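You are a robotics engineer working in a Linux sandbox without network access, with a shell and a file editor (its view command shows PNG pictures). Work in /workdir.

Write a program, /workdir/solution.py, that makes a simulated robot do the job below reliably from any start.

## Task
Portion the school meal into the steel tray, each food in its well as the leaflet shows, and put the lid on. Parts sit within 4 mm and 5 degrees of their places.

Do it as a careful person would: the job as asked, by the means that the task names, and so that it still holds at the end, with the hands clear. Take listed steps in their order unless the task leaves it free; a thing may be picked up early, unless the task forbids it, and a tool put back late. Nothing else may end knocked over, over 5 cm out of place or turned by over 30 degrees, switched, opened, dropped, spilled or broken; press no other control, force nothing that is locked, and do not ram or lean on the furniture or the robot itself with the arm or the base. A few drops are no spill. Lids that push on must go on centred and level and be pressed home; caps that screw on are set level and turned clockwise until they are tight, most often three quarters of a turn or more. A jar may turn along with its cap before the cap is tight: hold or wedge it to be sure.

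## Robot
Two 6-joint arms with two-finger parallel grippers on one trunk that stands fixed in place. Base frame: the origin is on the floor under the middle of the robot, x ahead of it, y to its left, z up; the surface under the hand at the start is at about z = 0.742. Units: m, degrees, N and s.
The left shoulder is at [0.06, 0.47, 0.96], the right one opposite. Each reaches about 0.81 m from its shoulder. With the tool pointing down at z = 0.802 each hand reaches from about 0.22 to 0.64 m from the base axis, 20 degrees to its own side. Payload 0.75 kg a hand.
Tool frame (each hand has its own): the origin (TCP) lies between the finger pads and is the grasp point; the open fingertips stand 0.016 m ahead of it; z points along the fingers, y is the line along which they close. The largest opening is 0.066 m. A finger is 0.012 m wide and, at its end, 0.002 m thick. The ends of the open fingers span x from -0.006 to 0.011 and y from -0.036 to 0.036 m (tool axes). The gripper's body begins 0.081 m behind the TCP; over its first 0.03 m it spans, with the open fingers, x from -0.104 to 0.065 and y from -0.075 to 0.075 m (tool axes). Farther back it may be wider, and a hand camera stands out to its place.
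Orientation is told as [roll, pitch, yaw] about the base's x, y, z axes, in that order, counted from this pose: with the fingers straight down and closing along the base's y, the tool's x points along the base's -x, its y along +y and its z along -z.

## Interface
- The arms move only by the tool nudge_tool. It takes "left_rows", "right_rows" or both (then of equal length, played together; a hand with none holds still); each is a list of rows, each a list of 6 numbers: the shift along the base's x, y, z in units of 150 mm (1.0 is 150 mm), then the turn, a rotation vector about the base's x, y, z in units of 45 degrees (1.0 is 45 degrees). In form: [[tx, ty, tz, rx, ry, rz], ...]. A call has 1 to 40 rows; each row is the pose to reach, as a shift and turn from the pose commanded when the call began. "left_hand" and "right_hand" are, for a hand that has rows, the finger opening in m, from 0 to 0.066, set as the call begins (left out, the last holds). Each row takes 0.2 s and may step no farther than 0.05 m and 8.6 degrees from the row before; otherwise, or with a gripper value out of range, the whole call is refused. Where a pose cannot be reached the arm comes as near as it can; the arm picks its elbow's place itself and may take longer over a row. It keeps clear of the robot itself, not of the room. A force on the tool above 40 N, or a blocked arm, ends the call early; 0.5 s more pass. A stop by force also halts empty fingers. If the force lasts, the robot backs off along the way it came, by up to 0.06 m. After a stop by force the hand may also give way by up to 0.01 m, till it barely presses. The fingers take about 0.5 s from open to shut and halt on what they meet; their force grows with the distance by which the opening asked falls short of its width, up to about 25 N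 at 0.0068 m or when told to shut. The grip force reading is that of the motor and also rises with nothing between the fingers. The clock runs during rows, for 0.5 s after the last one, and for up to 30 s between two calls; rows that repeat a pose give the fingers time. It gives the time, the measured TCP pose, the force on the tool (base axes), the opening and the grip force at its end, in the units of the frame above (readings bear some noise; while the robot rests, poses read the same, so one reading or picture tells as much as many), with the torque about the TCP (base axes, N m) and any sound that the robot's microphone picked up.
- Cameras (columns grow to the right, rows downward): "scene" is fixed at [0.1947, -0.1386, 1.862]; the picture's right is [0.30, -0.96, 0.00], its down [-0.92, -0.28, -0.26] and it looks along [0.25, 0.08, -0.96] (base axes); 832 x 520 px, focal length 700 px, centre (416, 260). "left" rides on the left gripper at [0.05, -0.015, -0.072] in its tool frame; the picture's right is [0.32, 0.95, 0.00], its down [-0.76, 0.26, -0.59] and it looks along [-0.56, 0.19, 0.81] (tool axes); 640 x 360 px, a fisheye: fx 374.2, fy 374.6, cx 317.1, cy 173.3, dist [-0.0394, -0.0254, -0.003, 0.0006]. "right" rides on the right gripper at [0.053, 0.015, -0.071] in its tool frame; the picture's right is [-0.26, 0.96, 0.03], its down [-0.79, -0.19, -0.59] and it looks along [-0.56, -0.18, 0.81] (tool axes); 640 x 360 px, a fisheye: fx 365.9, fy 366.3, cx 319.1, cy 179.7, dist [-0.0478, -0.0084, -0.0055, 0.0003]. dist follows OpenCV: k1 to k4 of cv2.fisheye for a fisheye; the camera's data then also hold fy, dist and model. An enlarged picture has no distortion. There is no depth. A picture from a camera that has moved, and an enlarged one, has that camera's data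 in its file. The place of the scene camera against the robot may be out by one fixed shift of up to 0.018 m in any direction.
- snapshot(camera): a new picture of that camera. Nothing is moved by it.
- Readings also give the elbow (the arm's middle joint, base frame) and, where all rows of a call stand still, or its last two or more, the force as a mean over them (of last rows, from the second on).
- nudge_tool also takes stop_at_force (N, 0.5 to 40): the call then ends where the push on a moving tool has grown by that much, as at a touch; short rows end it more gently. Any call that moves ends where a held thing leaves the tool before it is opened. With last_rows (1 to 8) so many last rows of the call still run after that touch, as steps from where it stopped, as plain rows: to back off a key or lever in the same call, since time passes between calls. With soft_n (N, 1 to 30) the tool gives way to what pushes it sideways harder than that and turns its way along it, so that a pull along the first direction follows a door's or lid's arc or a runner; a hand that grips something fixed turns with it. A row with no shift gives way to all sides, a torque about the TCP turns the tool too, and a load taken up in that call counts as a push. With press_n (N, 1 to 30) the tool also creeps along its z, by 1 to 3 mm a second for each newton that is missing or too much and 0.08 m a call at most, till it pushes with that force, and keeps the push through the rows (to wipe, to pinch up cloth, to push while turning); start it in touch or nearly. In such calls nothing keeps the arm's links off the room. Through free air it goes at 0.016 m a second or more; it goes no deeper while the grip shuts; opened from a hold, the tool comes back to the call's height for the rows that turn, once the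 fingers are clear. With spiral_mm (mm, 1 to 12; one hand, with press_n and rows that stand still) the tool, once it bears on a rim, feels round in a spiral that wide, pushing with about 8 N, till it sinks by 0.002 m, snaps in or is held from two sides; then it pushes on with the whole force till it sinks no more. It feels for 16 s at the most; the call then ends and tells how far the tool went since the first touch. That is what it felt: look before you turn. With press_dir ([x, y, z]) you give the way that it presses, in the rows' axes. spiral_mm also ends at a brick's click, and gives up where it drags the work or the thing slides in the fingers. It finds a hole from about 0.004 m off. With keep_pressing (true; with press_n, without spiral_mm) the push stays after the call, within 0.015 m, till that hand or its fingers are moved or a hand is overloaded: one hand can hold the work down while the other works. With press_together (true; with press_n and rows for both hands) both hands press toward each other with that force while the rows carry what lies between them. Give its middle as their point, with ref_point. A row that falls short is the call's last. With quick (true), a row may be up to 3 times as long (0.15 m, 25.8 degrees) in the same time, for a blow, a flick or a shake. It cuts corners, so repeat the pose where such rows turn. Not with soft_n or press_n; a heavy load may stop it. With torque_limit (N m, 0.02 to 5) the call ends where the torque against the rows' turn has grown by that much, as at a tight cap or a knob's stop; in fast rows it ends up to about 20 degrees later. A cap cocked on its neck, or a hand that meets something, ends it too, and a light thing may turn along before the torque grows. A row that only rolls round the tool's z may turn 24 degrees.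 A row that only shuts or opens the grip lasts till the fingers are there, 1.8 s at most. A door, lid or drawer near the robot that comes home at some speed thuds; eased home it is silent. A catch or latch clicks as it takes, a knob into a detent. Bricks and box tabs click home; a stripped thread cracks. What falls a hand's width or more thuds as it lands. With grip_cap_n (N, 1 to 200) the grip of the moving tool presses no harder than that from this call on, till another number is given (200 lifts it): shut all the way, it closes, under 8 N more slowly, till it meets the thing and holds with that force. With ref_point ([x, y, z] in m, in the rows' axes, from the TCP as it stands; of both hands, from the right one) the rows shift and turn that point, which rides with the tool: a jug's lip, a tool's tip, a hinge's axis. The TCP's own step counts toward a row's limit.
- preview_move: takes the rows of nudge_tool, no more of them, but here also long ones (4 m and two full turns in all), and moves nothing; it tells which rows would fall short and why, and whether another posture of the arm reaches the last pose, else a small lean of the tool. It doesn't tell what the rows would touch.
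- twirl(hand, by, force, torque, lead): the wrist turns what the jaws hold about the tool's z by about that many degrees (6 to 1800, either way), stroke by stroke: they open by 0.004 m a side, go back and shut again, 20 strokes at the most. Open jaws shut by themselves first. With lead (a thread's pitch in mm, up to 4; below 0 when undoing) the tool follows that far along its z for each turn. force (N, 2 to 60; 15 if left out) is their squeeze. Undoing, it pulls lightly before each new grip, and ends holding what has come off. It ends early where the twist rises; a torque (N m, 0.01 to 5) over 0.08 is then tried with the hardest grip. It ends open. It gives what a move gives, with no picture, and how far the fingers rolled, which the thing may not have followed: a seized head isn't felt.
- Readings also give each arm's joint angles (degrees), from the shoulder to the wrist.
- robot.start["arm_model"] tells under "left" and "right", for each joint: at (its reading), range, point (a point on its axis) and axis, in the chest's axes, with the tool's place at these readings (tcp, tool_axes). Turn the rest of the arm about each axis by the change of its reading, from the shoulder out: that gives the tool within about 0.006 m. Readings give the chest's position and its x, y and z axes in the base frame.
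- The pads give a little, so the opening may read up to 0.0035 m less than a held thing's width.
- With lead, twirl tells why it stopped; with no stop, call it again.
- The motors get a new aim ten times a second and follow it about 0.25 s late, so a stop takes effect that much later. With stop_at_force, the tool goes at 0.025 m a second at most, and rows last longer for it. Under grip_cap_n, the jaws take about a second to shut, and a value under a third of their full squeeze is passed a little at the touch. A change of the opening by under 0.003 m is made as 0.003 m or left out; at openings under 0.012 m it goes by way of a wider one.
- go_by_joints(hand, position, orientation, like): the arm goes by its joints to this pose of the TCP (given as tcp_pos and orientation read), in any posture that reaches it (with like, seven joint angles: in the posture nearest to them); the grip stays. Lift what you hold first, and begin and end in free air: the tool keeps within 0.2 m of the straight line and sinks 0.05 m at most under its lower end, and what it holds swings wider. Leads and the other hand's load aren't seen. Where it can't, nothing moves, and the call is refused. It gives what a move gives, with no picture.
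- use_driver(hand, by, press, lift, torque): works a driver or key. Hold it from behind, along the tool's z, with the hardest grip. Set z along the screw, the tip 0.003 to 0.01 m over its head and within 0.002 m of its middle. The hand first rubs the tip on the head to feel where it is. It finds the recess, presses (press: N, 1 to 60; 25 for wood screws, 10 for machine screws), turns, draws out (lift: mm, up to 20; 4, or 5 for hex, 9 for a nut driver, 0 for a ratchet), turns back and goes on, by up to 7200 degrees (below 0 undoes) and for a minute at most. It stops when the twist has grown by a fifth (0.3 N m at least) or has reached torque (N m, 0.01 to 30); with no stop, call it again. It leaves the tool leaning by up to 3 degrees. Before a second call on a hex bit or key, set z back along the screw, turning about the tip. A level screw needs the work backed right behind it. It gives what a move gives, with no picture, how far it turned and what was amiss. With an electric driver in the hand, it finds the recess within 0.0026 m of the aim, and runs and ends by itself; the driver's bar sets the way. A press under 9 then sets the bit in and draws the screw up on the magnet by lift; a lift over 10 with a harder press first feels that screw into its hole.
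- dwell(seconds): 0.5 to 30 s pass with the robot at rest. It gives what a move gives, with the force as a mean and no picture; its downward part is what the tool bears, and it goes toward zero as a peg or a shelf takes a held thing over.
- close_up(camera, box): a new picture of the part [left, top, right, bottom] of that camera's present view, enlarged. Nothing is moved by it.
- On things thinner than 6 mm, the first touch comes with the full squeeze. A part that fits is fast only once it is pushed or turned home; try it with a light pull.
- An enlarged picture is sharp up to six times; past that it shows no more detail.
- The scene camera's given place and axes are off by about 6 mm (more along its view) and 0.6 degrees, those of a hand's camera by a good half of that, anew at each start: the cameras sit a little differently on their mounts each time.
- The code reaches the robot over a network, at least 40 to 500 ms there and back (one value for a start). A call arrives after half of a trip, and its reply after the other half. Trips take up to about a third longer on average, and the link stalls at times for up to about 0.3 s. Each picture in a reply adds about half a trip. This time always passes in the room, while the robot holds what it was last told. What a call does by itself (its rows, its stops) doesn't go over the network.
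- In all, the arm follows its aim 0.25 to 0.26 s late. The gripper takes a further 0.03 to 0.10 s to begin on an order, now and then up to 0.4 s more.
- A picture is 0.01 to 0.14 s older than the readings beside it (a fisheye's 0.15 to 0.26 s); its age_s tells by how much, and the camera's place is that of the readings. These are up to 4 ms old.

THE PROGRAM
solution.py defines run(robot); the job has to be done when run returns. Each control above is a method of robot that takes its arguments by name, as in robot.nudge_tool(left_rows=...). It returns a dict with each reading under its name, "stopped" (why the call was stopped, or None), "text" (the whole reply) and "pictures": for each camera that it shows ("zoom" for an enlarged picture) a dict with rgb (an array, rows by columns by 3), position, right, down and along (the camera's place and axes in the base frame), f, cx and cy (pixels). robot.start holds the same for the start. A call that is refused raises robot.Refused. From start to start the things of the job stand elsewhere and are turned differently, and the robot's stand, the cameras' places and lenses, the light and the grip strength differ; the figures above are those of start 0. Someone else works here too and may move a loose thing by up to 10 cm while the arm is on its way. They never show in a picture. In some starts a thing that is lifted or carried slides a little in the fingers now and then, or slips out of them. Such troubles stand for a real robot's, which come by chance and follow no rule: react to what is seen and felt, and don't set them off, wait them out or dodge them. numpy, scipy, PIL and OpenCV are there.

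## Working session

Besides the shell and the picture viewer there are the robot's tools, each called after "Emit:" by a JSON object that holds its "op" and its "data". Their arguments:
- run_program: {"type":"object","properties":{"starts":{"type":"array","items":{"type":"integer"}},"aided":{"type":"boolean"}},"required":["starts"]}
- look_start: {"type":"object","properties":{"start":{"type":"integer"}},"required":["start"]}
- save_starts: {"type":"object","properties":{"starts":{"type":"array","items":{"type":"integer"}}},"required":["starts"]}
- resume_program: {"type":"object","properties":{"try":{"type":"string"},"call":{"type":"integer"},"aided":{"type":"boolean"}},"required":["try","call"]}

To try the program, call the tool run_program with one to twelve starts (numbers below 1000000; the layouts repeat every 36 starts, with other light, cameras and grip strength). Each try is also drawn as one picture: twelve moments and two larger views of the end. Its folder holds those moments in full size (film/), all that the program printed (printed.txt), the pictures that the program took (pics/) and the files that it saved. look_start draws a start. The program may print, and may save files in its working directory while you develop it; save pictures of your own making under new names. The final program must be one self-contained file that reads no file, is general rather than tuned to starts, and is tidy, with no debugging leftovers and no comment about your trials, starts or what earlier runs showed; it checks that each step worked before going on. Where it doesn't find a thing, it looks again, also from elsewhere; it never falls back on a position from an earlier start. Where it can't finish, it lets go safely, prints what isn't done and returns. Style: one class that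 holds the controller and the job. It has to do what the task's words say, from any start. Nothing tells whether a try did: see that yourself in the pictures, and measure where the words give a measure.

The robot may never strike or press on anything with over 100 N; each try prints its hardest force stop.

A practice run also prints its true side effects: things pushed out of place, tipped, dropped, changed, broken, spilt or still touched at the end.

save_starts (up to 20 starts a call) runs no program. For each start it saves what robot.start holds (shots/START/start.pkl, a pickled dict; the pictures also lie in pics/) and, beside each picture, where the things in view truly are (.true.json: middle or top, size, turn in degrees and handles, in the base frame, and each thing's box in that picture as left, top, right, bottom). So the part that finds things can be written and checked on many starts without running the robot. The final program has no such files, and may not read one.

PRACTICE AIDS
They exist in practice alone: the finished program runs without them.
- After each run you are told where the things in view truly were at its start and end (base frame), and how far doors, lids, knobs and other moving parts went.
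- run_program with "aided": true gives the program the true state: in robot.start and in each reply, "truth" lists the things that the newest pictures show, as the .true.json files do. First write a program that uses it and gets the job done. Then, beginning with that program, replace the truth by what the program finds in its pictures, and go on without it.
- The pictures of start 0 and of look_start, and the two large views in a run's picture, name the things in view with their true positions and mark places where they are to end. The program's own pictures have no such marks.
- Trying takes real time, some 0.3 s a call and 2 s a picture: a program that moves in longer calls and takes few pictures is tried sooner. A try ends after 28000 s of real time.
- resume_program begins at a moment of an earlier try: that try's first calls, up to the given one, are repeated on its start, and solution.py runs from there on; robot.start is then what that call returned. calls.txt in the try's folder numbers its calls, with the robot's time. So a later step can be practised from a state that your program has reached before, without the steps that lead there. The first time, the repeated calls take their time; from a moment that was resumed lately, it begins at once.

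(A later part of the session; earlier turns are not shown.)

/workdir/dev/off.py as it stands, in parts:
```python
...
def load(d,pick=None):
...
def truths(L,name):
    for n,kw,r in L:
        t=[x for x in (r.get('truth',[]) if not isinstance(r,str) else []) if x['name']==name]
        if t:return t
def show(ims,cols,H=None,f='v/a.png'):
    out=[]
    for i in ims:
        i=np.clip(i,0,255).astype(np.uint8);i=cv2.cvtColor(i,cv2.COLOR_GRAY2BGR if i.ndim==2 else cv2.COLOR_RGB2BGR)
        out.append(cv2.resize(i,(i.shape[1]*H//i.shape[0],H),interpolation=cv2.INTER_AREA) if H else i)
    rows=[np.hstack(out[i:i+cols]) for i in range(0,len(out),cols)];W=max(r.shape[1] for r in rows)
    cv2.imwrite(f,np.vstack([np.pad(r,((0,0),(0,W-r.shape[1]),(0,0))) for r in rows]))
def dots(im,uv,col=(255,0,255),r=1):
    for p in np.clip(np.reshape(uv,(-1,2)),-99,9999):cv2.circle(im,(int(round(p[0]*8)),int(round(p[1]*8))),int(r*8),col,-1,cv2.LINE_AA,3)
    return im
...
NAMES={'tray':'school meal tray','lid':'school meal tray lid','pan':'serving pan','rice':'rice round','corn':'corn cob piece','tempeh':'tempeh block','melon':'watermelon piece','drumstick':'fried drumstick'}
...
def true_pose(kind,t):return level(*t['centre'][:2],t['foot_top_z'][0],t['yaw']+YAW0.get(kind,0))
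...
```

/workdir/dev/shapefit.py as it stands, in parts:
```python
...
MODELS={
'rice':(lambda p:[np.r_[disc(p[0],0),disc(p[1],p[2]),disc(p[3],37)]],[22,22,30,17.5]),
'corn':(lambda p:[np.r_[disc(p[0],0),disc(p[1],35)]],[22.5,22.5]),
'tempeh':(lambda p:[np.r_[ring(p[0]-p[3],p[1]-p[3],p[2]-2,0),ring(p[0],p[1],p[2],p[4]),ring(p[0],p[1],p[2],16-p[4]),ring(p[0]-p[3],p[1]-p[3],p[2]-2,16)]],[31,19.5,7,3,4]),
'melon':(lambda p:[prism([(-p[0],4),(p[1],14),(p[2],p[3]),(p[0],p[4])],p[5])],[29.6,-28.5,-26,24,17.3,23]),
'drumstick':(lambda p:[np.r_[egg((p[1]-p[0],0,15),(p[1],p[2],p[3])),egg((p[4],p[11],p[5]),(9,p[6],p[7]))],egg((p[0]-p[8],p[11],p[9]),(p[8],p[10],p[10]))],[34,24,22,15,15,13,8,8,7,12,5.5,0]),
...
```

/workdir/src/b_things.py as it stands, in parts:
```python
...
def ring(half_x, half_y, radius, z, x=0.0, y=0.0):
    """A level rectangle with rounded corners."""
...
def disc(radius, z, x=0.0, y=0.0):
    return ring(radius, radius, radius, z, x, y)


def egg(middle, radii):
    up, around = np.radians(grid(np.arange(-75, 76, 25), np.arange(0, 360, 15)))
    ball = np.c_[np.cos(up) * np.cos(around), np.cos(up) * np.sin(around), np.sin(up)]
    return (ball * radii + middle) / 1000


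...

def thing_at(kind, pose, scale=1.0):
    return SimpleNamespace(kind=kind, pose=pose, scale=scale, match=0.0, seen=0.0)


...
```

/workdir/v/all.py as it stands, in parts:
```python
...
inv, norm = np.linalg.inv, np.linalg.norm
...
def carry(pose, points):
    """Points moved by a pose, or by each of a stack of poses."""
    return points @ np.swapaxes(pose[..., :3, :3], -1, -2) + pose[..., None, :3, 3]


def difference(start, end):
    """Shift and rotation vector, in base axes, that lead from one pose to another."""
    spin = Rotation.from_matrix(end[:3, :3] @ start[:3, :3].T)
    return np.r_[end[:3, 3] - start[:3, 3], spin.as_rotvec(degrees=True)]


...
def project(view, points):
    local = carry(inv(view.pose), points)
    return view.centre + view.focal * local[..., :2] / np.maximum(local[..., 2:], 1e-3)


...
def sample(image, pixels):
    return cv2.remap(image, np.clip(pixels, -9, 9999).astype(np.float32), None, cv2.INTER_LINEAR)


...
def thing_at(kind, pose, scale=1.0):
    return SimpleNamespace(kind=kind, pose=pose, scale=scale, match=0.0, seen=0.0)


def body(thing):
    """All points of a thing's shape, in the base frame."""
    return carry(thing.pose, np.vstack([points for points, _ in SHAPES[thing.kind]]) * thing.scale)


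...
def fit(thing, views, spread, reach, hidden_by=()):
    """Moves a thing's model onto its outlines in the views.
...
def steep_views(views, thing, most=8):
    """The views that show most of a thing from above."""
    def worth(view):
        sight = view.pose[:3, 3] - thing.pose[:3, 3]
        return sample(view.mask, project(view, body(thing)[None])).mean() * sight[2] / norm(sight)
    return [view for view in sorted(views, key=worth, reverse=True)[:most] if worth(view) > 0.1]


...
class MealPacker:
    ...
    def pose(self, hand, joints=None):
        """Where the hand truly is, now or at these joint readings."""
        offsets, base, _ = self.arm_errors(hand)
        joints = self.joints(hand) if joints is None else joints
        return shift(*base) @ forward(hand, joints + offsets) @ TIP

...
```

View /workdir/start0/pics/000_scene.png

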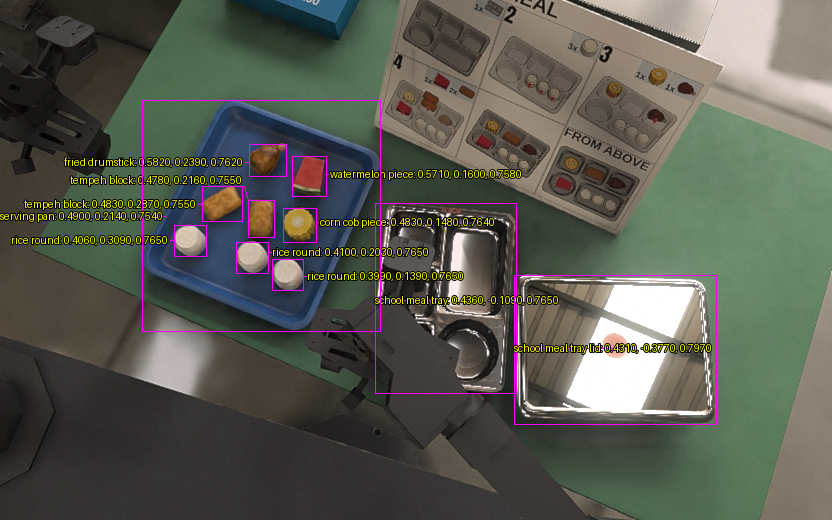

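```bash
cd /workdir && cat dev/shapefit.py dev/x1.py dev/e4.py dev/e5.py dev/top.py; ls runs | tr '\n' ' '; cat shots/0/pics/000_scene.true.json | head -c 2500
```

```text
from off import *
import off
from scipy.optimize import least_squares
MODELS={
'rice':(lambda p:[np.r_[disc(p[0],0),disc(p[1],p[2]),disc(p[3],37)]],[22,22,30,17.5]),
'corn':(lambda p:[np.r_[disc(p[0],0),disc(p[1],35)]],[22.5,22.5]),
'tempeh':(lambda p:[np.r_[ring(p[0]-p[3],p[1]-p[3],p[2]-2,0),ring(p[0],p[1],p[2],p[4]),ring(p[0],p[1],p[2],16-p[4]),ring(p[0]-p[3],p[1]-p[3],p[2]-2,16)]],[31,19.5,7,3,4]),
'melon':(lambda p:[prism([(-p[0],4),(p[1],14),(p[2],p[3]),(p[0],p[4])],p[5])],[29.6,-28.5,-26,24,17.3,23]),
'drumstick':(lambda p:[np.r_[egg((p[1]-p[0],0,15),(p[1],p[2],p[3])),egg((p[4],p[11],p[5]),(9,p[6],p[7]))],egg((p[0]-p[8],p[11],p[9]),(p[8],p[10],p[10]))],[34,24,22,15,15,13,8,8,7,12,5.5,0]),
'lid':(lambda p:[np.r_[ring(p[0],p[1],p[2],0),ring(p[0],p[1],p[2],6),ring(141.7,103.2,14,15)],disc(p[3],p[4],p[5],p[6])],[147.7,109.2,20,21,15,0,0]),
'pan':(lambda p:[np.r_[ring(160,p[0],p[1],p[2]),ring(160-p[3],p[0]-p[3],15,0)]],[145,25,21,15]),
'tray':(lambda p:[np.r_[ring(p[0],p[1],p[2],p[3]),ring(p[0],p[1],p[2],p[4])]]+[ring(p[5],p[6],p[7],45,k*p[8],p[9]) for k in(-1,0,1)]+[disc(p[10],45,p[11],p[12]),ring(p[13],p[14],p[15],45,p[16],p[17])]+[disc(p[18],p[19],p[20],k*p[21]) for k in(-1,0,1)],
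  [142.5,104,17,44,38,42.5,41.7,15,89.9,52.3,49.5,-83,-44.5,80.4,49.6,15,52.2,-44.4,3.6,45.5,137.7,11.7])}
DATA=[]
for d in sorted(glob.glob('runs/016*')):
    m,V,L=load(d);big={t['kind']:SimpleNamespace(**t) for t in pickle.load(open(d+'/big.pkl','rb'))}
    tt=truths(L,NAMES['tray'])[0];G=big['tray'].pose@inv(true_pose('tray',tt));s=tt['size'][1]/.285
    for v in V:del v.rgb
    things=[thing_at(k,G@true_pose(k,t),s) for k in('rice','corn','tempeh','melon','drumstick') for t in truths(L,NAMES[k])[:1]]+[thing_at(k,big[k].pose,s) for k in('tray','lid')]+[big['pan']]
    DATA.append((m,[(t,steep_views(V[25:],t,3)+steep_views(V[4:24],t,6 if t.kind in big else 10)) for t in things]))
for it in range(3):
    OBS={k:[] for k in MODELS}
    for m,items in DATA:
        for n,(t,vs) in enumerate(items):
            vs=[m.develop(v) for v in vs]
            t=fit(t,vs,(.005,.005,.003,0,0,3,0.01*(t.kind=='pan')),0.004 if it else 0.008);items[n]=(t,vs);rows=[]
            full=SHAPES[t.kind]
            for v in vs:
                pts,out,w=outline(v,t,0.004);P=carry(t.pose,pts*t.scale);px=project(v,P)
                ps=norm(rays(v,px+out)-rays(v,px),axis=1)*norm(P-v.pose[:3,3],axis=1);o=np.linspace(-.004,.004,41)
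                taps=px[:,None]+out[:,None]*(o/ps[:,None])[...,None];c=sample(v.rgb,taps);pr=(c*w[:,None]).sum(2)/(c.mean((1,2))[:,None]+25)
                e=-7*ndimage.gaussian_filter1d(pr,2.8,order=1,mode='nearest');k=e.argmax(1);ok=(e.max(1)>.05)&(sample(v.mask,taps).min(1)>0)&(abs(k-20)<15)
                q=taps[np.arange(len(k)),k];E=inv(t.pose)@v.pose
                nn=np.cross(rays(v,q),rays(v,q+out[:,::-1]*[1,-1]));nn*=np.sign((nn*(rays(v,q+out)-rays(v,q))).sum(1))[:,None]/norm(nn,axis=1)[:,None];nn=nn@E[:3,:3].T
                part=np.argmin([abs((nn@p.T).max(1)-(nn*pts).sum(1))+1e-2*np.min(norm(pts[:,None]-p,axis=2),1) for p,_ in full],0)
                rows.append(np.c_[nn,nn@E[:3,3]/t.scale,part,pts,ps][ok])
            OBS[t.kind].append((np.vstack(rows),t.match))
            for v in vs:del v.rgb
    for k,(f,p0) in MODELS.items():
        def res(p,raw=False):
            S=f(p);out=[]
            for R,_ in OBS[k]:
                r=np.zeros(len(R))
                for i,s in enumerate(S):
                    j=R[:,4]==i;r[j]=((R[j,:3]@s.T).max(1)-R[j,3])*1000
                A=np.c_[R[:,:3],np.cross(R[:,5:8],R[:,:3])[:,2]]
                w=1/np.hypot(1,R[:,8]*1000)
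                out.append((r-A@np.linalg.lstsq(A*w[:,None],np.clip(r,-1.5,1.5)*w,rcond=None)[0])*w)
            return np.r_[np.concatenate(out),(p-np.array(p0))*0.7]
        r=least_squares(res,p0,loss='soft_l1',f_scale=.4,diff_step=1e-3,max_nfev=12)
        SHAPES[k]=[(s,l) for s,(_,l) in zip(f(r.x),SHAPES[k])]
        if it==2:print(k,r.x.round(1).tolist(),'med',np.median(abs(r.fun)).round(2),'match',np.round([x for _,x in OBS[k]],2))
class Dev(MealPacker):
    def run(s):
        s.calibrate()
        s.picture('scene',(0,0),1);st=dict(truth=s.robot.snapshot(camera='scene')['truth']+[t for e in s.robot.log for t in e[2]['truth']])
        pan,tray,lid=[np.array(thing(st,n)['centre']) for n in('serving pan','school meal tray','school meal tray lid')]
        for t in(pan,tray,lid):s.look('scene',t,0.2)
        s.overlook('left',pan,0.24);s.overlook('left',pan,0.24,unlike=s.joints('left'));s.park('left')
        for t in(tray,lid):
            s.overlook('right',t,0.22);s.overlook('right',t,0.22,unlike=s.joints('right'))
        s.park('right')
def lid(b,t='',name='school meal tray lid'):
    x=thing(b.r,name);r=b.r;h='right'
    print(t,r[h+'_tcp_pos'],r[h+'_orientation'],'F',r[h+'_contact_force'],'T',r[h+'_wrist_torque'],'g',r[h+'_finger_gap'],r[h+'_grip_force'],'|',x and (x['centre'],x['yaw'],x['tilt'],x['foot_top_z']))
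def run(robot):
    b=B(robot);st=robot.start
    t=thing(st,'school meal tray');A=Rz(np.radians(t['yaw']));c=np.array(t['centre']);c[2]=t['foot_top_z'][1]
    g=c-A[:,0]*0.005
    R=toolR([0,0,-1],-A[:,0] if A[1,0]<0 else A[:,0])
    b.go('right',g+[0,0,0.08],R,gap=0.05);b.go('right',g+[0,0,0.04],R);b.go('right',g+[0,0,0.002],R,stop_at_force=12)
    b.step('right',[0,0,0],gap=0,hold=3);lid(b,'shut',t['name']);b.snap('right')
    b.step('right',[-0.08,0.0,0],v=0.01);lid(b,'drag',t['name'])
    for i in range(5):
        b.step('right',[0,0.0,0],[0,0,-0.14]);lid(b,'turn',t['name'])
    b.step('right',[0,0,0],gap=0.04,hold=2);b.step('right',[0,0,0.15]);b.snap('scene')
    t=thing(st,'school meal tray lid');A=Rz(np.radians(t['yaw']));c=np.array(t['centre']);c[2]=t['foot_top_z'][0]
    d=A[:,0];e=c-d*t['size'][0]/2;up=np.array([0,0,1.])
    th=np.radians(12);R=toolR(d*np.cos(th)-up*np.sin(th),up)
    tip=R@[0,-0.033,0.016]
    p=e-d*0.03-up*0.012-tip
    jgo(b,'right',p+up*0.08,R);b.go('right',p,R,gap=0.066,stop_at_force=15);b.go('right',p,R);lid(b,'pre');b.show('right');b.snap('right');b.snap('scene')
    b.step('right',d*0.07,v=0.01);lid(b,'in');b.snap('right');b.snap('scene')
    R2=toolR(d,up);b.go('right',e+d*0.024+up*0.04,R2,v=0.005);lid(b,'level')
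    b.step('right',[0,0,0],gap=0,hold=4);lid(b,'shut');b.snap('right');b.snap('scene')
    for i in range(4):
        b.step('right',[0,0,0.015]);lid(b)
    b.snap('right');b.snap('scene')
    b.r=robot.dwell(seconds=20);lid(b);print(b.r['right_mean force'])
    b.save()
def lid(b,t='',name='school meal tray lid'):
    x=thing(b.r,name);r=b.r;h='right'
    print(t,r[h+'_tcp_pos'],r[h+'_orientation'],'F',r[h+'_contact_force'],'T',r[h+'_wrist_torque'],'g',r[h+'_finger_gap'],r[h+'_grip_force'],'|',x and (x['centre'],x['yaw'],x['tilt'],x['foot_top_z']))
def run(robot):
    b=B(robot);st=robot.start
    t=thing(st,'school meal tray lid');A=Rz(np.radians(t['yaw']));c=np.array(t['centre']);c[2]=t['foot_top_z'][0]
    k,d=max([(k,A[:,k]*s) for k in(0,1) for s in(1,-1)],key=lambda a:a[1][0])
    e=c-d*t['size'][k]/2;up=np.array([0,0,1.])
    th=np.radians(12);R=toolR(d*np.cos(th)-up*np.sin(th),up)
    tip=R@[0,-0.033,0.016]
    p=e-d*0.03-up*0.012-tip
    jgo(b,'right',p+up*0.08,R);b.go('right',p,R,gap=0.066,stop_at_force=15);b.go('right',p,R)
    b.step('right',d*0.08,v=0.01);lid(b,'in');b.snap('right');b.snap('scene')
    R2=toolR(d,up);b.go('right',e+d*0.034+up*0.04,R2,v=0.005)
    b.step('right',[0,0,0],gap=0,hold=4);lid(b,'shut')
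    for i in range(3):
        b.step('right',[0,0,0.03],v=0.01);lid(b)
    b.snap('right');b.snap('scene')
    b.step('right',[0,0,0.0],np.cross(d,up)*0.2)
    b.r=robot.dwell(seconds=20);lid(b);print(b.r['right_mean force'])
    b.save()
import sys,json;sys.path.insert(0,'dev')
from lib import *
T=[];k=300
for s in map(int,sys.argv[1:]):
    st=pickle.load(open(f'shots/{s}/start.pkl','rb'));c=st['pictures']['scene']
    X,Y=np.meshgrid(np.arange(1.0,0,-1/k),np.arange(0.55,-0.9,-1/k),indexing='ij')
    uv=project(c,np.c_[X.ravel(),Y.ravel(),X.ravel()*0+.745]).reshape(*X.shape,2).astype(np.float32)
    im=np.ascontiguousarray(cv2.remap(c['rgb'],uv,None,1)[...,::-1])
    px=lambda p:(int((.55-p[1])*k),int((1-p[0])*k))
    for h in('left','right'):
        for r in(.6,.66):cv2.circle(im,px(shoulder(h)),int(r*k),(0,255,255) if h=='left' else (0,0,255))
    for t in json.load(open(f'shots/{s}/pics/000_scene.true.json'))['things']:
        if t['size'][0]>.1:
            P=[px(np.array(t['centre'])+Rz(np.radians(t['yaw']))@[a*t['size'][0]/2,b*t['size'][1]/2,0]) for a,b in((1,1),(1,-1),(-1,-1),(-1,1))]
            cv2.polylines(im,[np.array(P)],True,(255,0,255))
    cv2.putText(im,str(s),(4,290),0,.7,(255,255,255),2);T.append(im)
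cv2.imwrite('v/a.png',np.vstack([np.hstack(T[i:i+4]) for i in range(0,len(T),4)]))
002_start1 004_start29 005_start18 006_start2 007_start18 008_start18 009_start10 009_start2 010_start11 010_start22 010_start28 010_start4 011_start28 012_start0 012_start14 012_start2 013_start14 013_start19 013_start2 013_start5 014_start36 014_start38 014_start50 015_start37 015_start41 016_start43 016_start47 016_start51 016_start52 016_start53 016_start58 016_start61 016_start62 016_start65 016_start68 016_start74 016_start86 {"time_s": 0.0, "things": [{"name": "school meal tray", "centre": [0.436, -0.109, 0.765], "size": [0.209, 0.286, 0.045], "yaw": -79.0, "tilt": 0, "foot_top_z": [0.742, 0.787], "box": [375, 203, 516, 393]}, {"name": "rice round", "centre": [0.406, 0.309, 0.765], "size": [0.044, 0.044, 0.037], "yaw": -38.0, "tilt": 0, "foot_top_z": [0.747, 0.784], "box": [174, 225, 206, 256]}, {"name": "rice round", "centre": [0.41, 0.203, 0.765], "size": [0.044, 0.044, 0.037], "yaw": 122.0, "tilt": 0, "foot_top_z": [0.747, 0.784], "box": [236, 242, 268, 273]}, {"name": "rice round", "centre": [0.399, 0.139, 0.765], "size": [0.044, 0.044, 0.037], "yaw": -16.0, "tilt": 0, "foot_top_z": [0.747, 0.784], "box": [272, 259, 303, 290]}, {"name": "tempeh block", "centre": [0.483, 0.287, 0.755], "size": [0.062, 0.039, 0.016], "yaw": 138.0, "tilt": 0, "foot_top_z": [0.747, 0.763], "box": [202, 186, 242, 221]}, {"name": "tempeh block", "centre": [0.478, 0.216, 0.755], "size": [0.062, 0.039, 0.016], "yaw": -167.0, "tilt": 0, "foot_top_z": [0.747, 0.763], "box": [248, 200, 274, 237]}, {"name": "fried drumstick", "centre": [0.582, 0.239, 0.762], "size": [0.068, 0.046, 0.03], "yaw": -34.0, "tilt": 0, "foot_top_z": [0.747, 0.777], "box": [249, 144, 286, 176]}, {"name": "corn cob piece", "centre":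 [0.483, 0.148, 0.764], "size": [0.047, 0.045, 0.035], "yaw": 17.0, "tilt": 0, "foot_top_z": [0.747, 0.782], "box": [283, 208, 316, 242]}, {"name": "watermelon piece", "centre": [0.571, 0.16, 0.758], "size": [0.048, 0.059, 0.023], "yaw": -85.0, "tilt": 0, "foot_top_z": [0.747, 0.77], "box": [292, 156, 326, 196]}, {"name": "school meal tray lid", "centre": [0.431, -0.377, 0.797], "size": [0.219, 0.297, 0.015], "yaw": 15.0, "tilt": 0, "foot_top_z": [0.79, 0.805], "box": [514, 275, 716, 424]}, {"name": "serving pan", "centre": [0.49, 0.214, 0.754], "size": [0.298, 0.312, 0.024], "yaw": -95.0, "tilt": 0, "foot_top_z": [0.742, 0.766], "box": [142, 100, 380, 331]}]}
```

```bash
cd /workdir && python dev/top.py 0 1 2 3 4 5 6 7 8 9 10 11 12 13 14 15 && cp v/a.png v/top0.png && python dev/top.py 16 17 18 19 20 21 22 23 24 25 26 27 28 29 30 31 32 33 34 35 && cp v/a.png v/top1.png
```

```text
(no output)
```

View /workdir/v/top0.png

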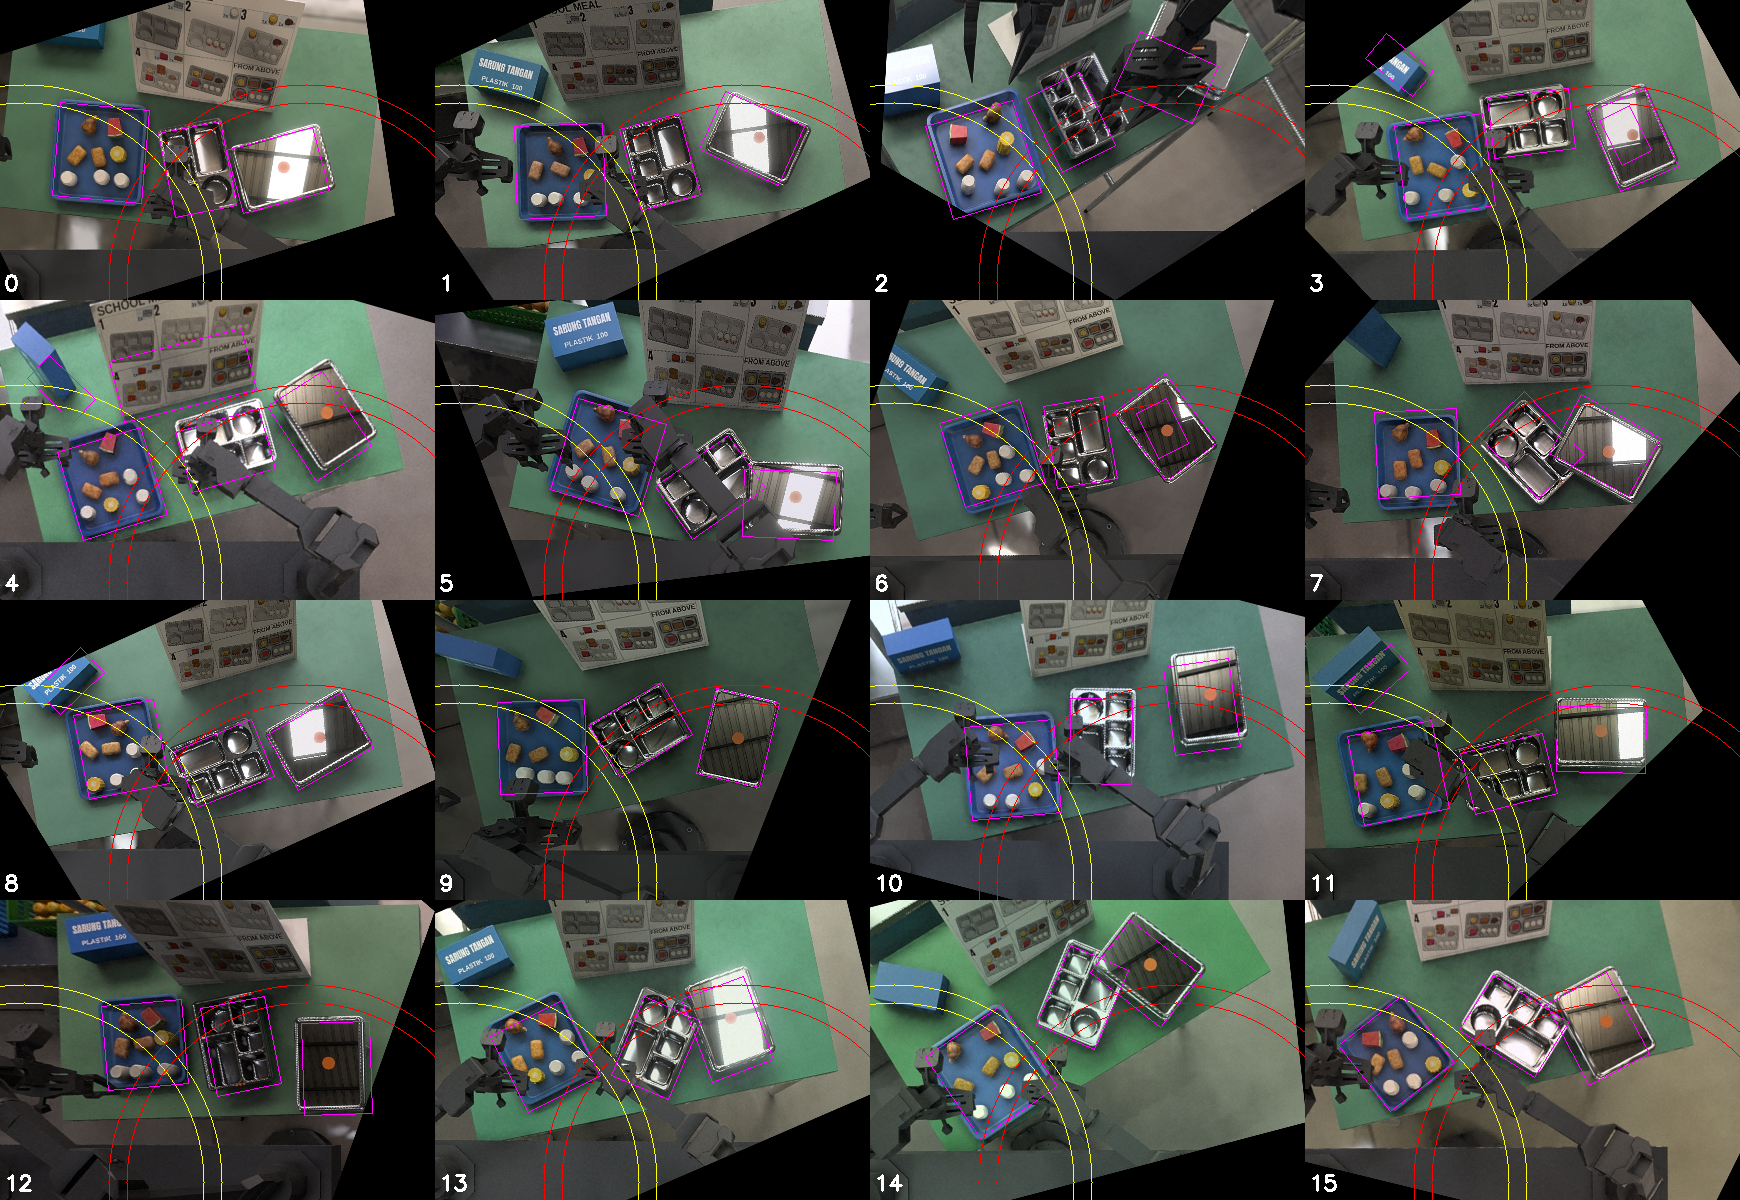

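View /workdir/v/top1.png

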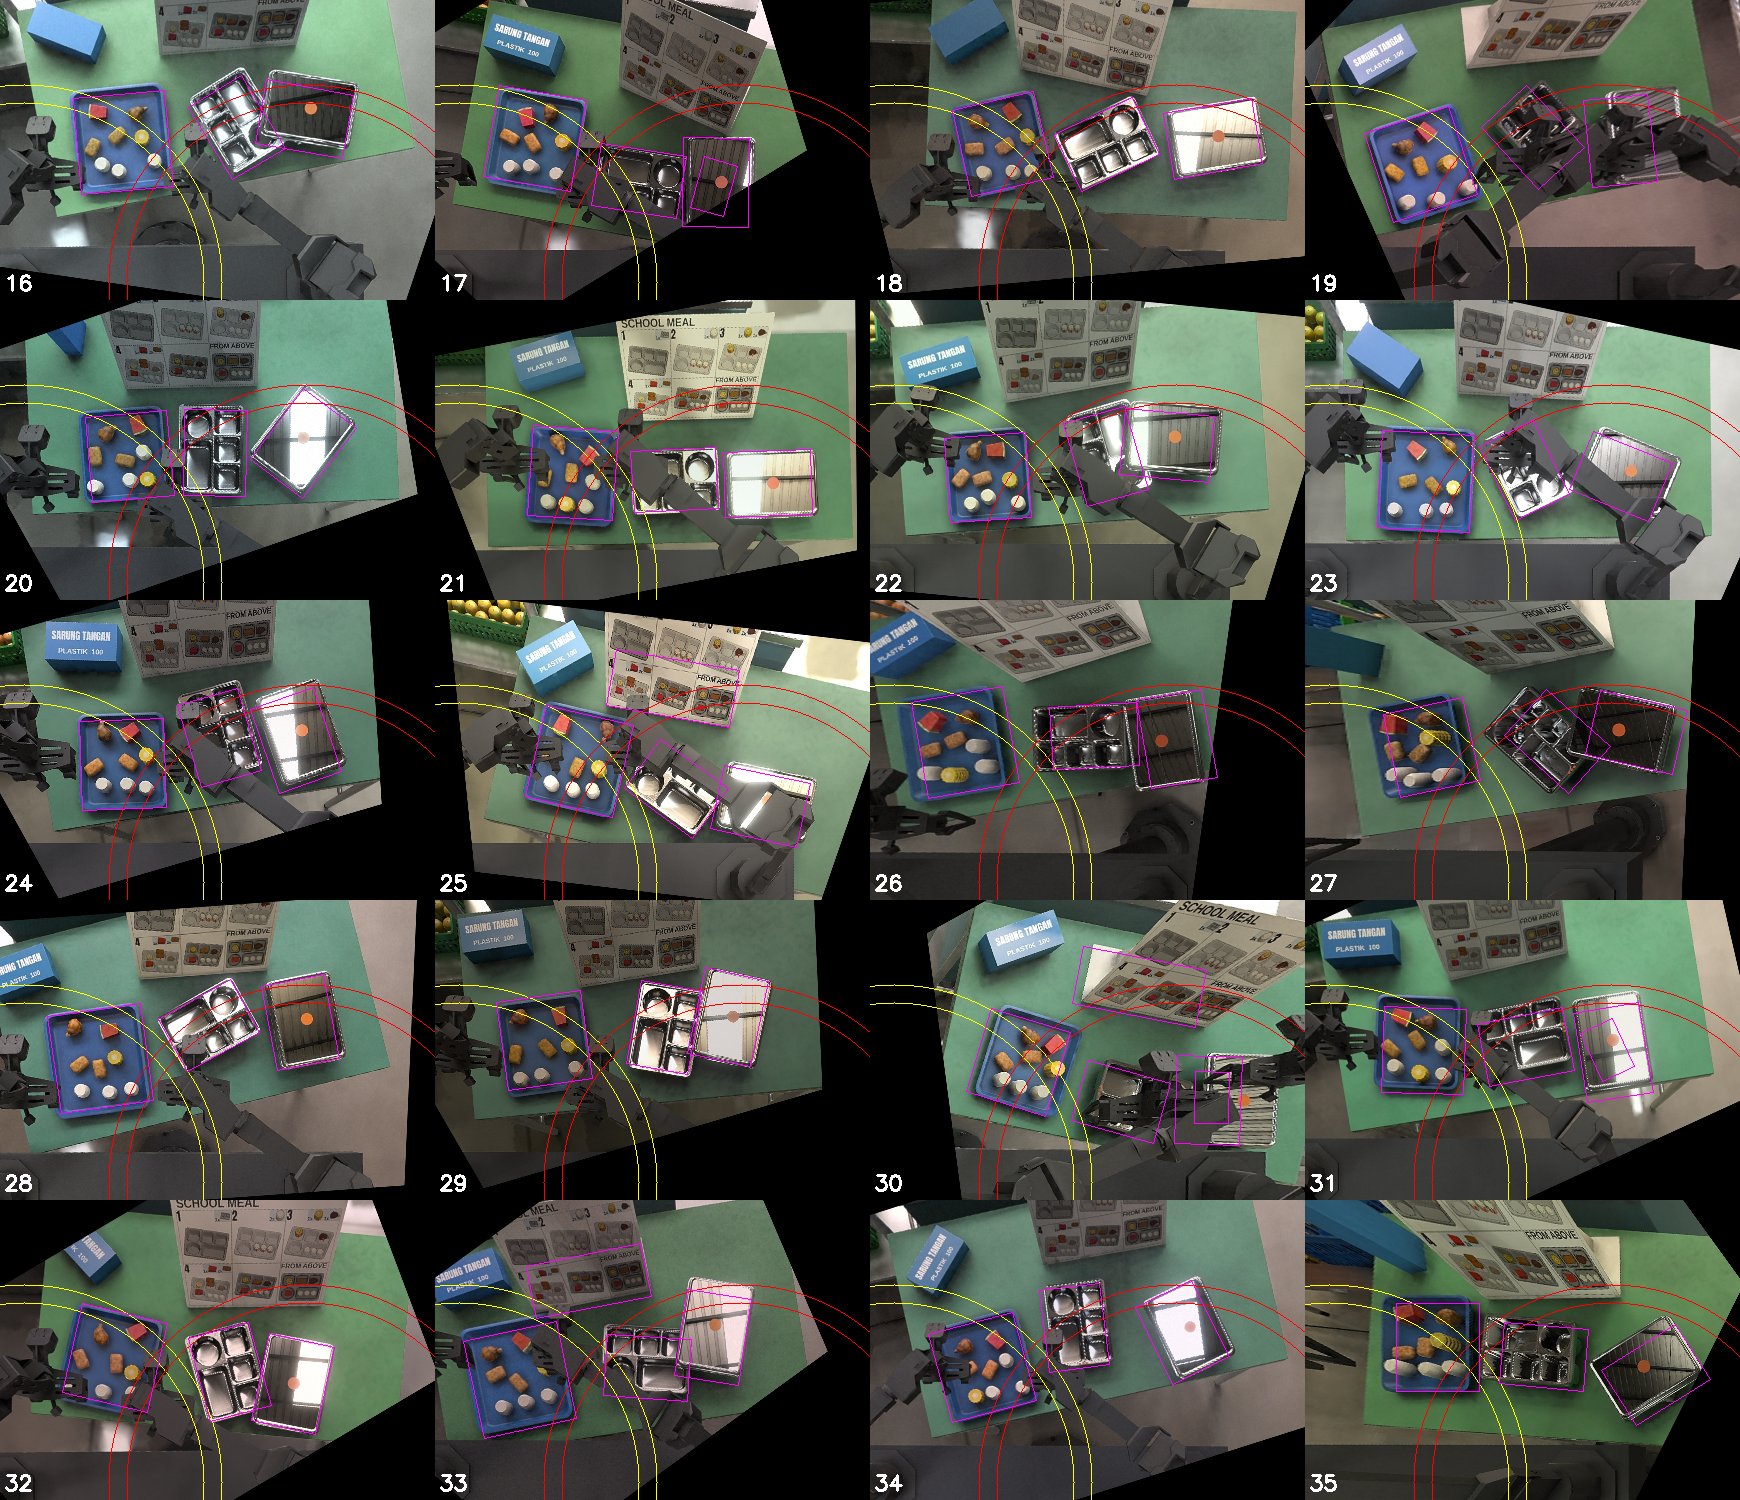

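```bash
cd /workdir && cat > dev/t8.py <<'E'
from off import *
T=[]
for d in sys.argv[1:]:
    m,V,L=load(d);big={t['kind']:SimpleNamespace(**t) for t in pickle.load(open(d+'/big.pkl','rb'))}
    tt=truths(L,NAMES['tray'])[0];G=big['tray'].pose@inv(true_pose('tray',tt));s=tt['size'][1]/.285
    for k in('drumstick','melon'):
      t=thing_at(k,G@true_pose(k,truths(L,NAMES[k])[0]),s)
      ok=[v for v in V[4:] if v.camera!='scene' and sample(v.mask,project(v,body(t)[None])).min()>0]
      ok.sort(key=lambda v:(v.pose[2,3]-t.pose[2,3])/norm(v.pose[:3,3]-t.pose[:3,3]))
      for v in (ok[:2] if k=='drumstick' else ok[:0])+V[28:30]:
        c=project(v,carry(t.pose,np.array([[0,0,.015]])))[0];h=v.focal*.05/norm(v.pose[:3,3]-t.pose[:3,3])
        X,Y=np.meshgrid(np.linspace(-h,h,220),np.linspace(-h,h,220));T.append(sample(v.rgb,np.dstack([X,Y])+c))
show(T,6)
E
cd dev && python t8.py runs/016_start43 runs/016_start52 runs/016_start62
```

```text
(no output)
```

View /workdir/v/a.png

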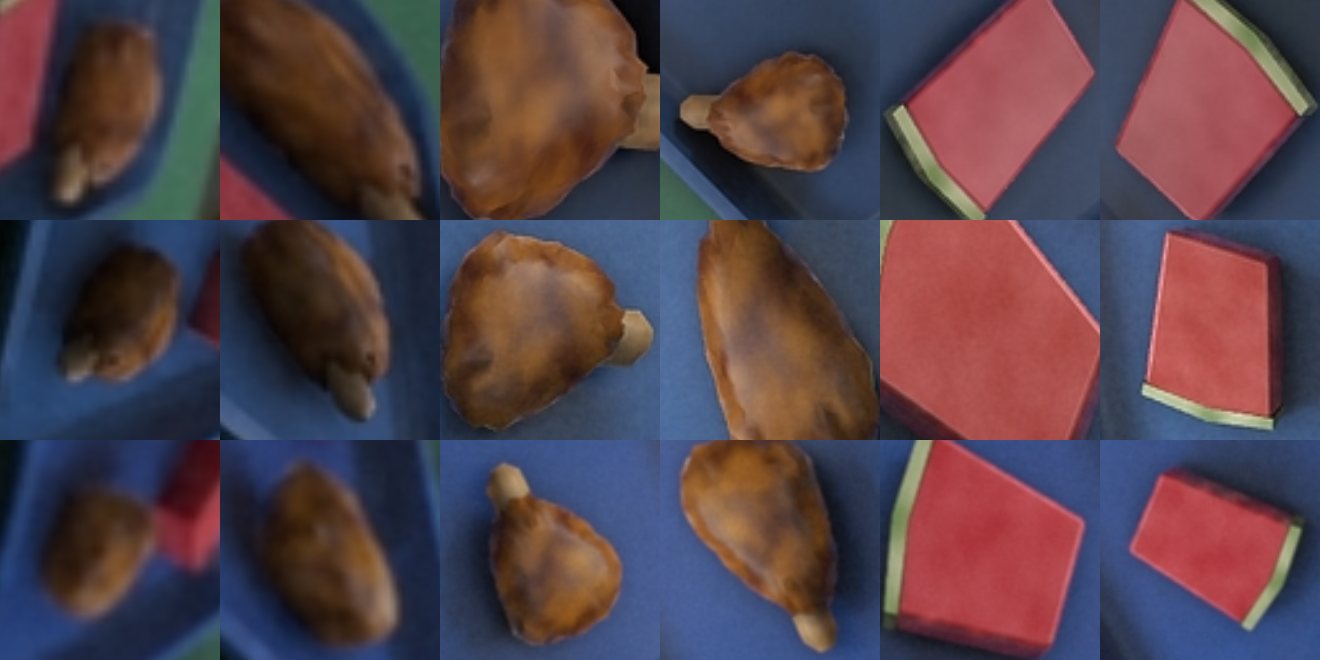

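```bash
cd /workdir && python - <<'E'
import re
s=open('src/b_things.py').read()
a=s.index('def egg(');b=s.index('def thing_at')
s=s[:a]+'''def slab(half_outline, *layers):
    """An outline that is symmetric about x, at each of several (height, size) layers."""
    return np.array([(size * x, side * size * y, z) for x, y in half_outline
                     for side in (-1, 1) for z, size in layers]) / 1000


# Half sizes, corner radius and middle of each well at the rim.
WELLS = [(42.4, 41.0, 18, -89.3, 51.8), (42.4, 41.0, 18, 0, 51.8), (42.4, 41.0, 18, 89.3, 51.8),
         (48.6, 48.6, 48.6, -82.9, -44.2), (79.4, 49.0, 19, 52.0, -43.9)]
RIM, WELL_FLOOR, WELL_TAPER, DIVIDER = 0.045, 0.004, 0.0088, 0.0079
PAN_FLOOR, PAN_RIM, PAN_WALL = 0.0043, 0.023, 0.02
LID_FOOT, LID_HEIGHT = 0.0475, 0.015
WORK_AREA = (0.55, -0.15, 0.742), (0.42, 0.75)  # middle and half size

# A thing is a list of convex outlines, each with the way in which its inside differs from the
# outside; CONTRAST gives that as weights of red, green and blue.
CONTRAST = {'steel': (1, -1, 0), 'blue': (0, -1, 1), 'warm': (1, 0, -1),
            'dark': (-0.1, -0.1, -0.1), 'orange': (1, -0.5, -0.5)}
SHAPES = {
    'tray': [(np.r_[ring(141.8, 103.1, 16, 46), ring(141.8, 103.1, 16, 44)], 'steel')]
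    + [(ring(a, b, r, 45, x, y), 'dark') for a, b, r, x, y in WELLS]
    + [(disc(3.8, 46.5, 137.6, y), 'orange') for y in (-11.6, 0, 11.6)],
    'lid': [(np.r_[ring(147, 108.6, 21, 0), ring(147, 108.6, 21, 6),
                   ring(141.7, 103.2, 14, 15)], 'steel'), (disc(19.5, 15.5), 'orange')],
    'pan': [(np.r_[ring(160, 145, 29, 20.5), ring(145.7, 130.7, 15, 0)], 'blue')],
    'rice': [(np.r_[disc(21.9, 0), disc(22.7, 28.6), disc(17.1, 37)], 'warm')],
    'corn': [(np.r_[disc(22.5, 0), disc(23.5, 35)], 'warm')],
    'tempeh': [(np.r_[ring(26.3, 14.9, 8, 0), ring(30.6, 19.2, 10, 5.9), ring(30.6, 19.2, 10, 10.1),
                      ring(26.3, 14.9, 8, 16)], 'warm')],
    'melon': [(slab([(-29.1, 4), (-27.7, 14), (-25.9, 23.4), (29.1, 16.7)], (0, 1), (22.3, 1)),
               'warm')],
    'drumstick': [(slab([(-24.4, 8), (-20, 16), (-12, 21), (-2, 23), (8, 21), (20, 15), (32, 7)],
                        (0, 0.8), (9, 1), (21, 1), (30, 0.8)) - (0.01, 0, 0), 'warm'),
                  (slab([(-10, 6.5), (3, 6.5), (6.4, 3)], (8, 0.5), (11.5, 1), (16.5, 1), (20, 0.5))
                   + (0.028, 0, 0), 'warm')]}


'''+s[b:]
open('src/b_things.py','w').write(s)
s=open('dev/shapefit.py').read()
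a=s.index("MODELS={");b=s.index("DATA=[]")
s=s[:a]+'''MODELS={'drumstick':(lambda p:[slab(list(zip((10-p[0],-20,-12,-2,8,20,p[8]),p[1:8])),(0,p[9]),(p[10],1),(p[11],1),(30,p[12]))-(.01,0,0),slab([(-10,p[13]),(3,p[13]),(p[0]-28,p[14])],(p[15]-6,.5),(p[15]-2.5,1),(p[15]+2.5,1),(p[15]+6,.5))+(.028,p[16]/1000,0)],[34.4,8,16,21,23,21,15,7,32,.8,9,21,.8,6.5,3,14,0.01])}
'''+s[b:]
s=s.replace("for k in('rice','corn','tempeh','melon','drumstick') for t in truths(L,NAMES[k])[:1]]+[thing_at(k,big[k].pose,s) for k in('tray','lid')]+[big['pan']]","for k in MODELS for t in truths(L,NAMES[k])[:1]]")
open('dev/shapefit2.py','w').write(s)
E
cd dev && time python shapefit2.py
```

```text
drumstick [33.2, 3.3, 13.2, 21.5, 21.3, 19.3, 13.6, 6.3, 31.0, 0.7, 9.0, 21.7, 0.7, 5.8, -3.0, 13.9, -3.2] med 0.37 match [0.97 0.87 0.97 0.98 0.94 0.97 0.96 0.98 0.95 0.96 0.98 0.96]
real	0m15.937s
user	0m20.306s
sys	0m0.542s
```

```bash
cd /workdir && cat > dev/t8.py <<'E'
from off import *
T=[];k=4
for d in sys.argv[1:]:
    m,V,L=load(d);big={t['kind']:SimpleNamespace(**t) for t in pickle.load(open(d+'/big.pkl','rb'))}
    tt=truths(L,NAMES['tray'])[0];G=big['tray'].pose@inv(true_pose('tray',tt));s=tt['size'][1]/.285
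    t=thing_at('drumstick',G@true_pose('drumstick',truths(L,NAMES['drumstick'])[0]),s)
    vs=steep_views([v for v in V if v.camera!='scene'],t,6)
    f=fit(t,vs,(.005,.005,.002,0,0,0,0),.008);g=fit(t,vs,(.005,.005,.002,0,0,5,0),.008)
    print(d,difference(t.pose,g.pose)*[1e3,1e3,1e3,1,1,1],round(f.match,2),round(g.match,2),truths(L,NAMES['drumstick'])[0]['size'])
    v=vs[0];X,Y=np.meshgrid(np.arange(-40,40,1/k),np.arange(30,-30,-1/k))
    im=np.ascontiguousarray(sample(v.rgb,project(v,carry(f.pose,np.dstack([X,Y,0*X+15])*s/1000))).clip(0,255).astype(np.uint8))
    for a in range(0,80,10):im[:,a*k]=200
    for a in range(0,60,10):im[a*k]=200
    for p,_ in SHAPES['drumstick']:dots(im,(p[:,:2]*[1000,-1000]+[40,30])*k)
    T.append(im)
show(T,4)
E
cd dev && python t8.py ../runs/016* 2>&1 | tail -12 || true; cd /workdir/dev && python t8.py $(cd ..; ls -d runs/016*)
```

```text
Traceback (most recent call last):
  File "/workdir/dev/t8.py", line 4, in <module>
    m,V,L=load(d);big={t['kind']:SimpleNamespace(**t) for t in pickle.load(open(d+'/big.pkl','rb'))}
          ~~~~^^^
  File "/workdir/dev/off.py", line 12, in load
    D=pickle.load(open(d+'/log.pkl','rb'));L=D['log'];f=Fake();f.start=unpack(L[0][2]);m=MealPacker(f);m.errors=D['errors'];V=[];m.extra=D.get('extra')
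                  ~~~~^^^^^^^^^^^^^^^^^^^
FileNotFoundError: [Errno 2] No such file or directory: '../runs/016_start43/log.pkl'
runs/016_start43 [ 4.86 -0.33 -3.71  0.    0.    2.32] 0.8 0.82 [0.069, 0.047, 0.03]
runs/016_start47 [-0.11 -1.51  2.5   0.    0.    1.4 ] 0.71 0.74 [0.068, 0.046, 0.03]
runs/016_start51 [1.22 2.11 2.44 0.   0.   1.91] 0.8 0.83 [0.071, 0.048, 0.031]
runs/016_start52 [-0.2  -0.18 -0.74  0.    0.    2.83] 0.88 0.89 [0.067, 0.045, 0.029]
runs/016_start53 [-1.39  0.68 -1.68  0.    0.    2.53] 0.79 0.81 [0.069, 0.046, 0.03]
runs/016_start58 [ 4.6   0.87 -3.56  0.    0.    1.27] 0.87 0.87 [0.069, 0.047, 0.03]
runs/016_start61 [-0.96  0.29 -2.22  0.    0.    1.7 ] 0.91 0.9 [0.067, 0.045, 0.029]
runs/016_start62 [-1.99 -0.51 -3.47  0.    0.    2.01] 0.67 0.68 [0.069, 0.046, 0.03]
runs/016_start65 [ 5.89 -0.29 -4.76  0.    0.    2.19] 0.79 0.81 [0.067, 0.045, 0.029]
runs/016_start68 [-1.72  1.41 -2.39  0.    0.    2.18] 0.86 0.88 [0.068, 0.046, 0.03]
runs/016_start74 [-0.21  0.11 -1.74  0.    0.    2.57] 0.84 0.84 [0.065, 0.044, 0.029]
runs/016_start86 [ 0.95 -0.61 -2.21  0.    0.    2.14] 0.76 0.75 [0.069, 0.046, 0.03]
```

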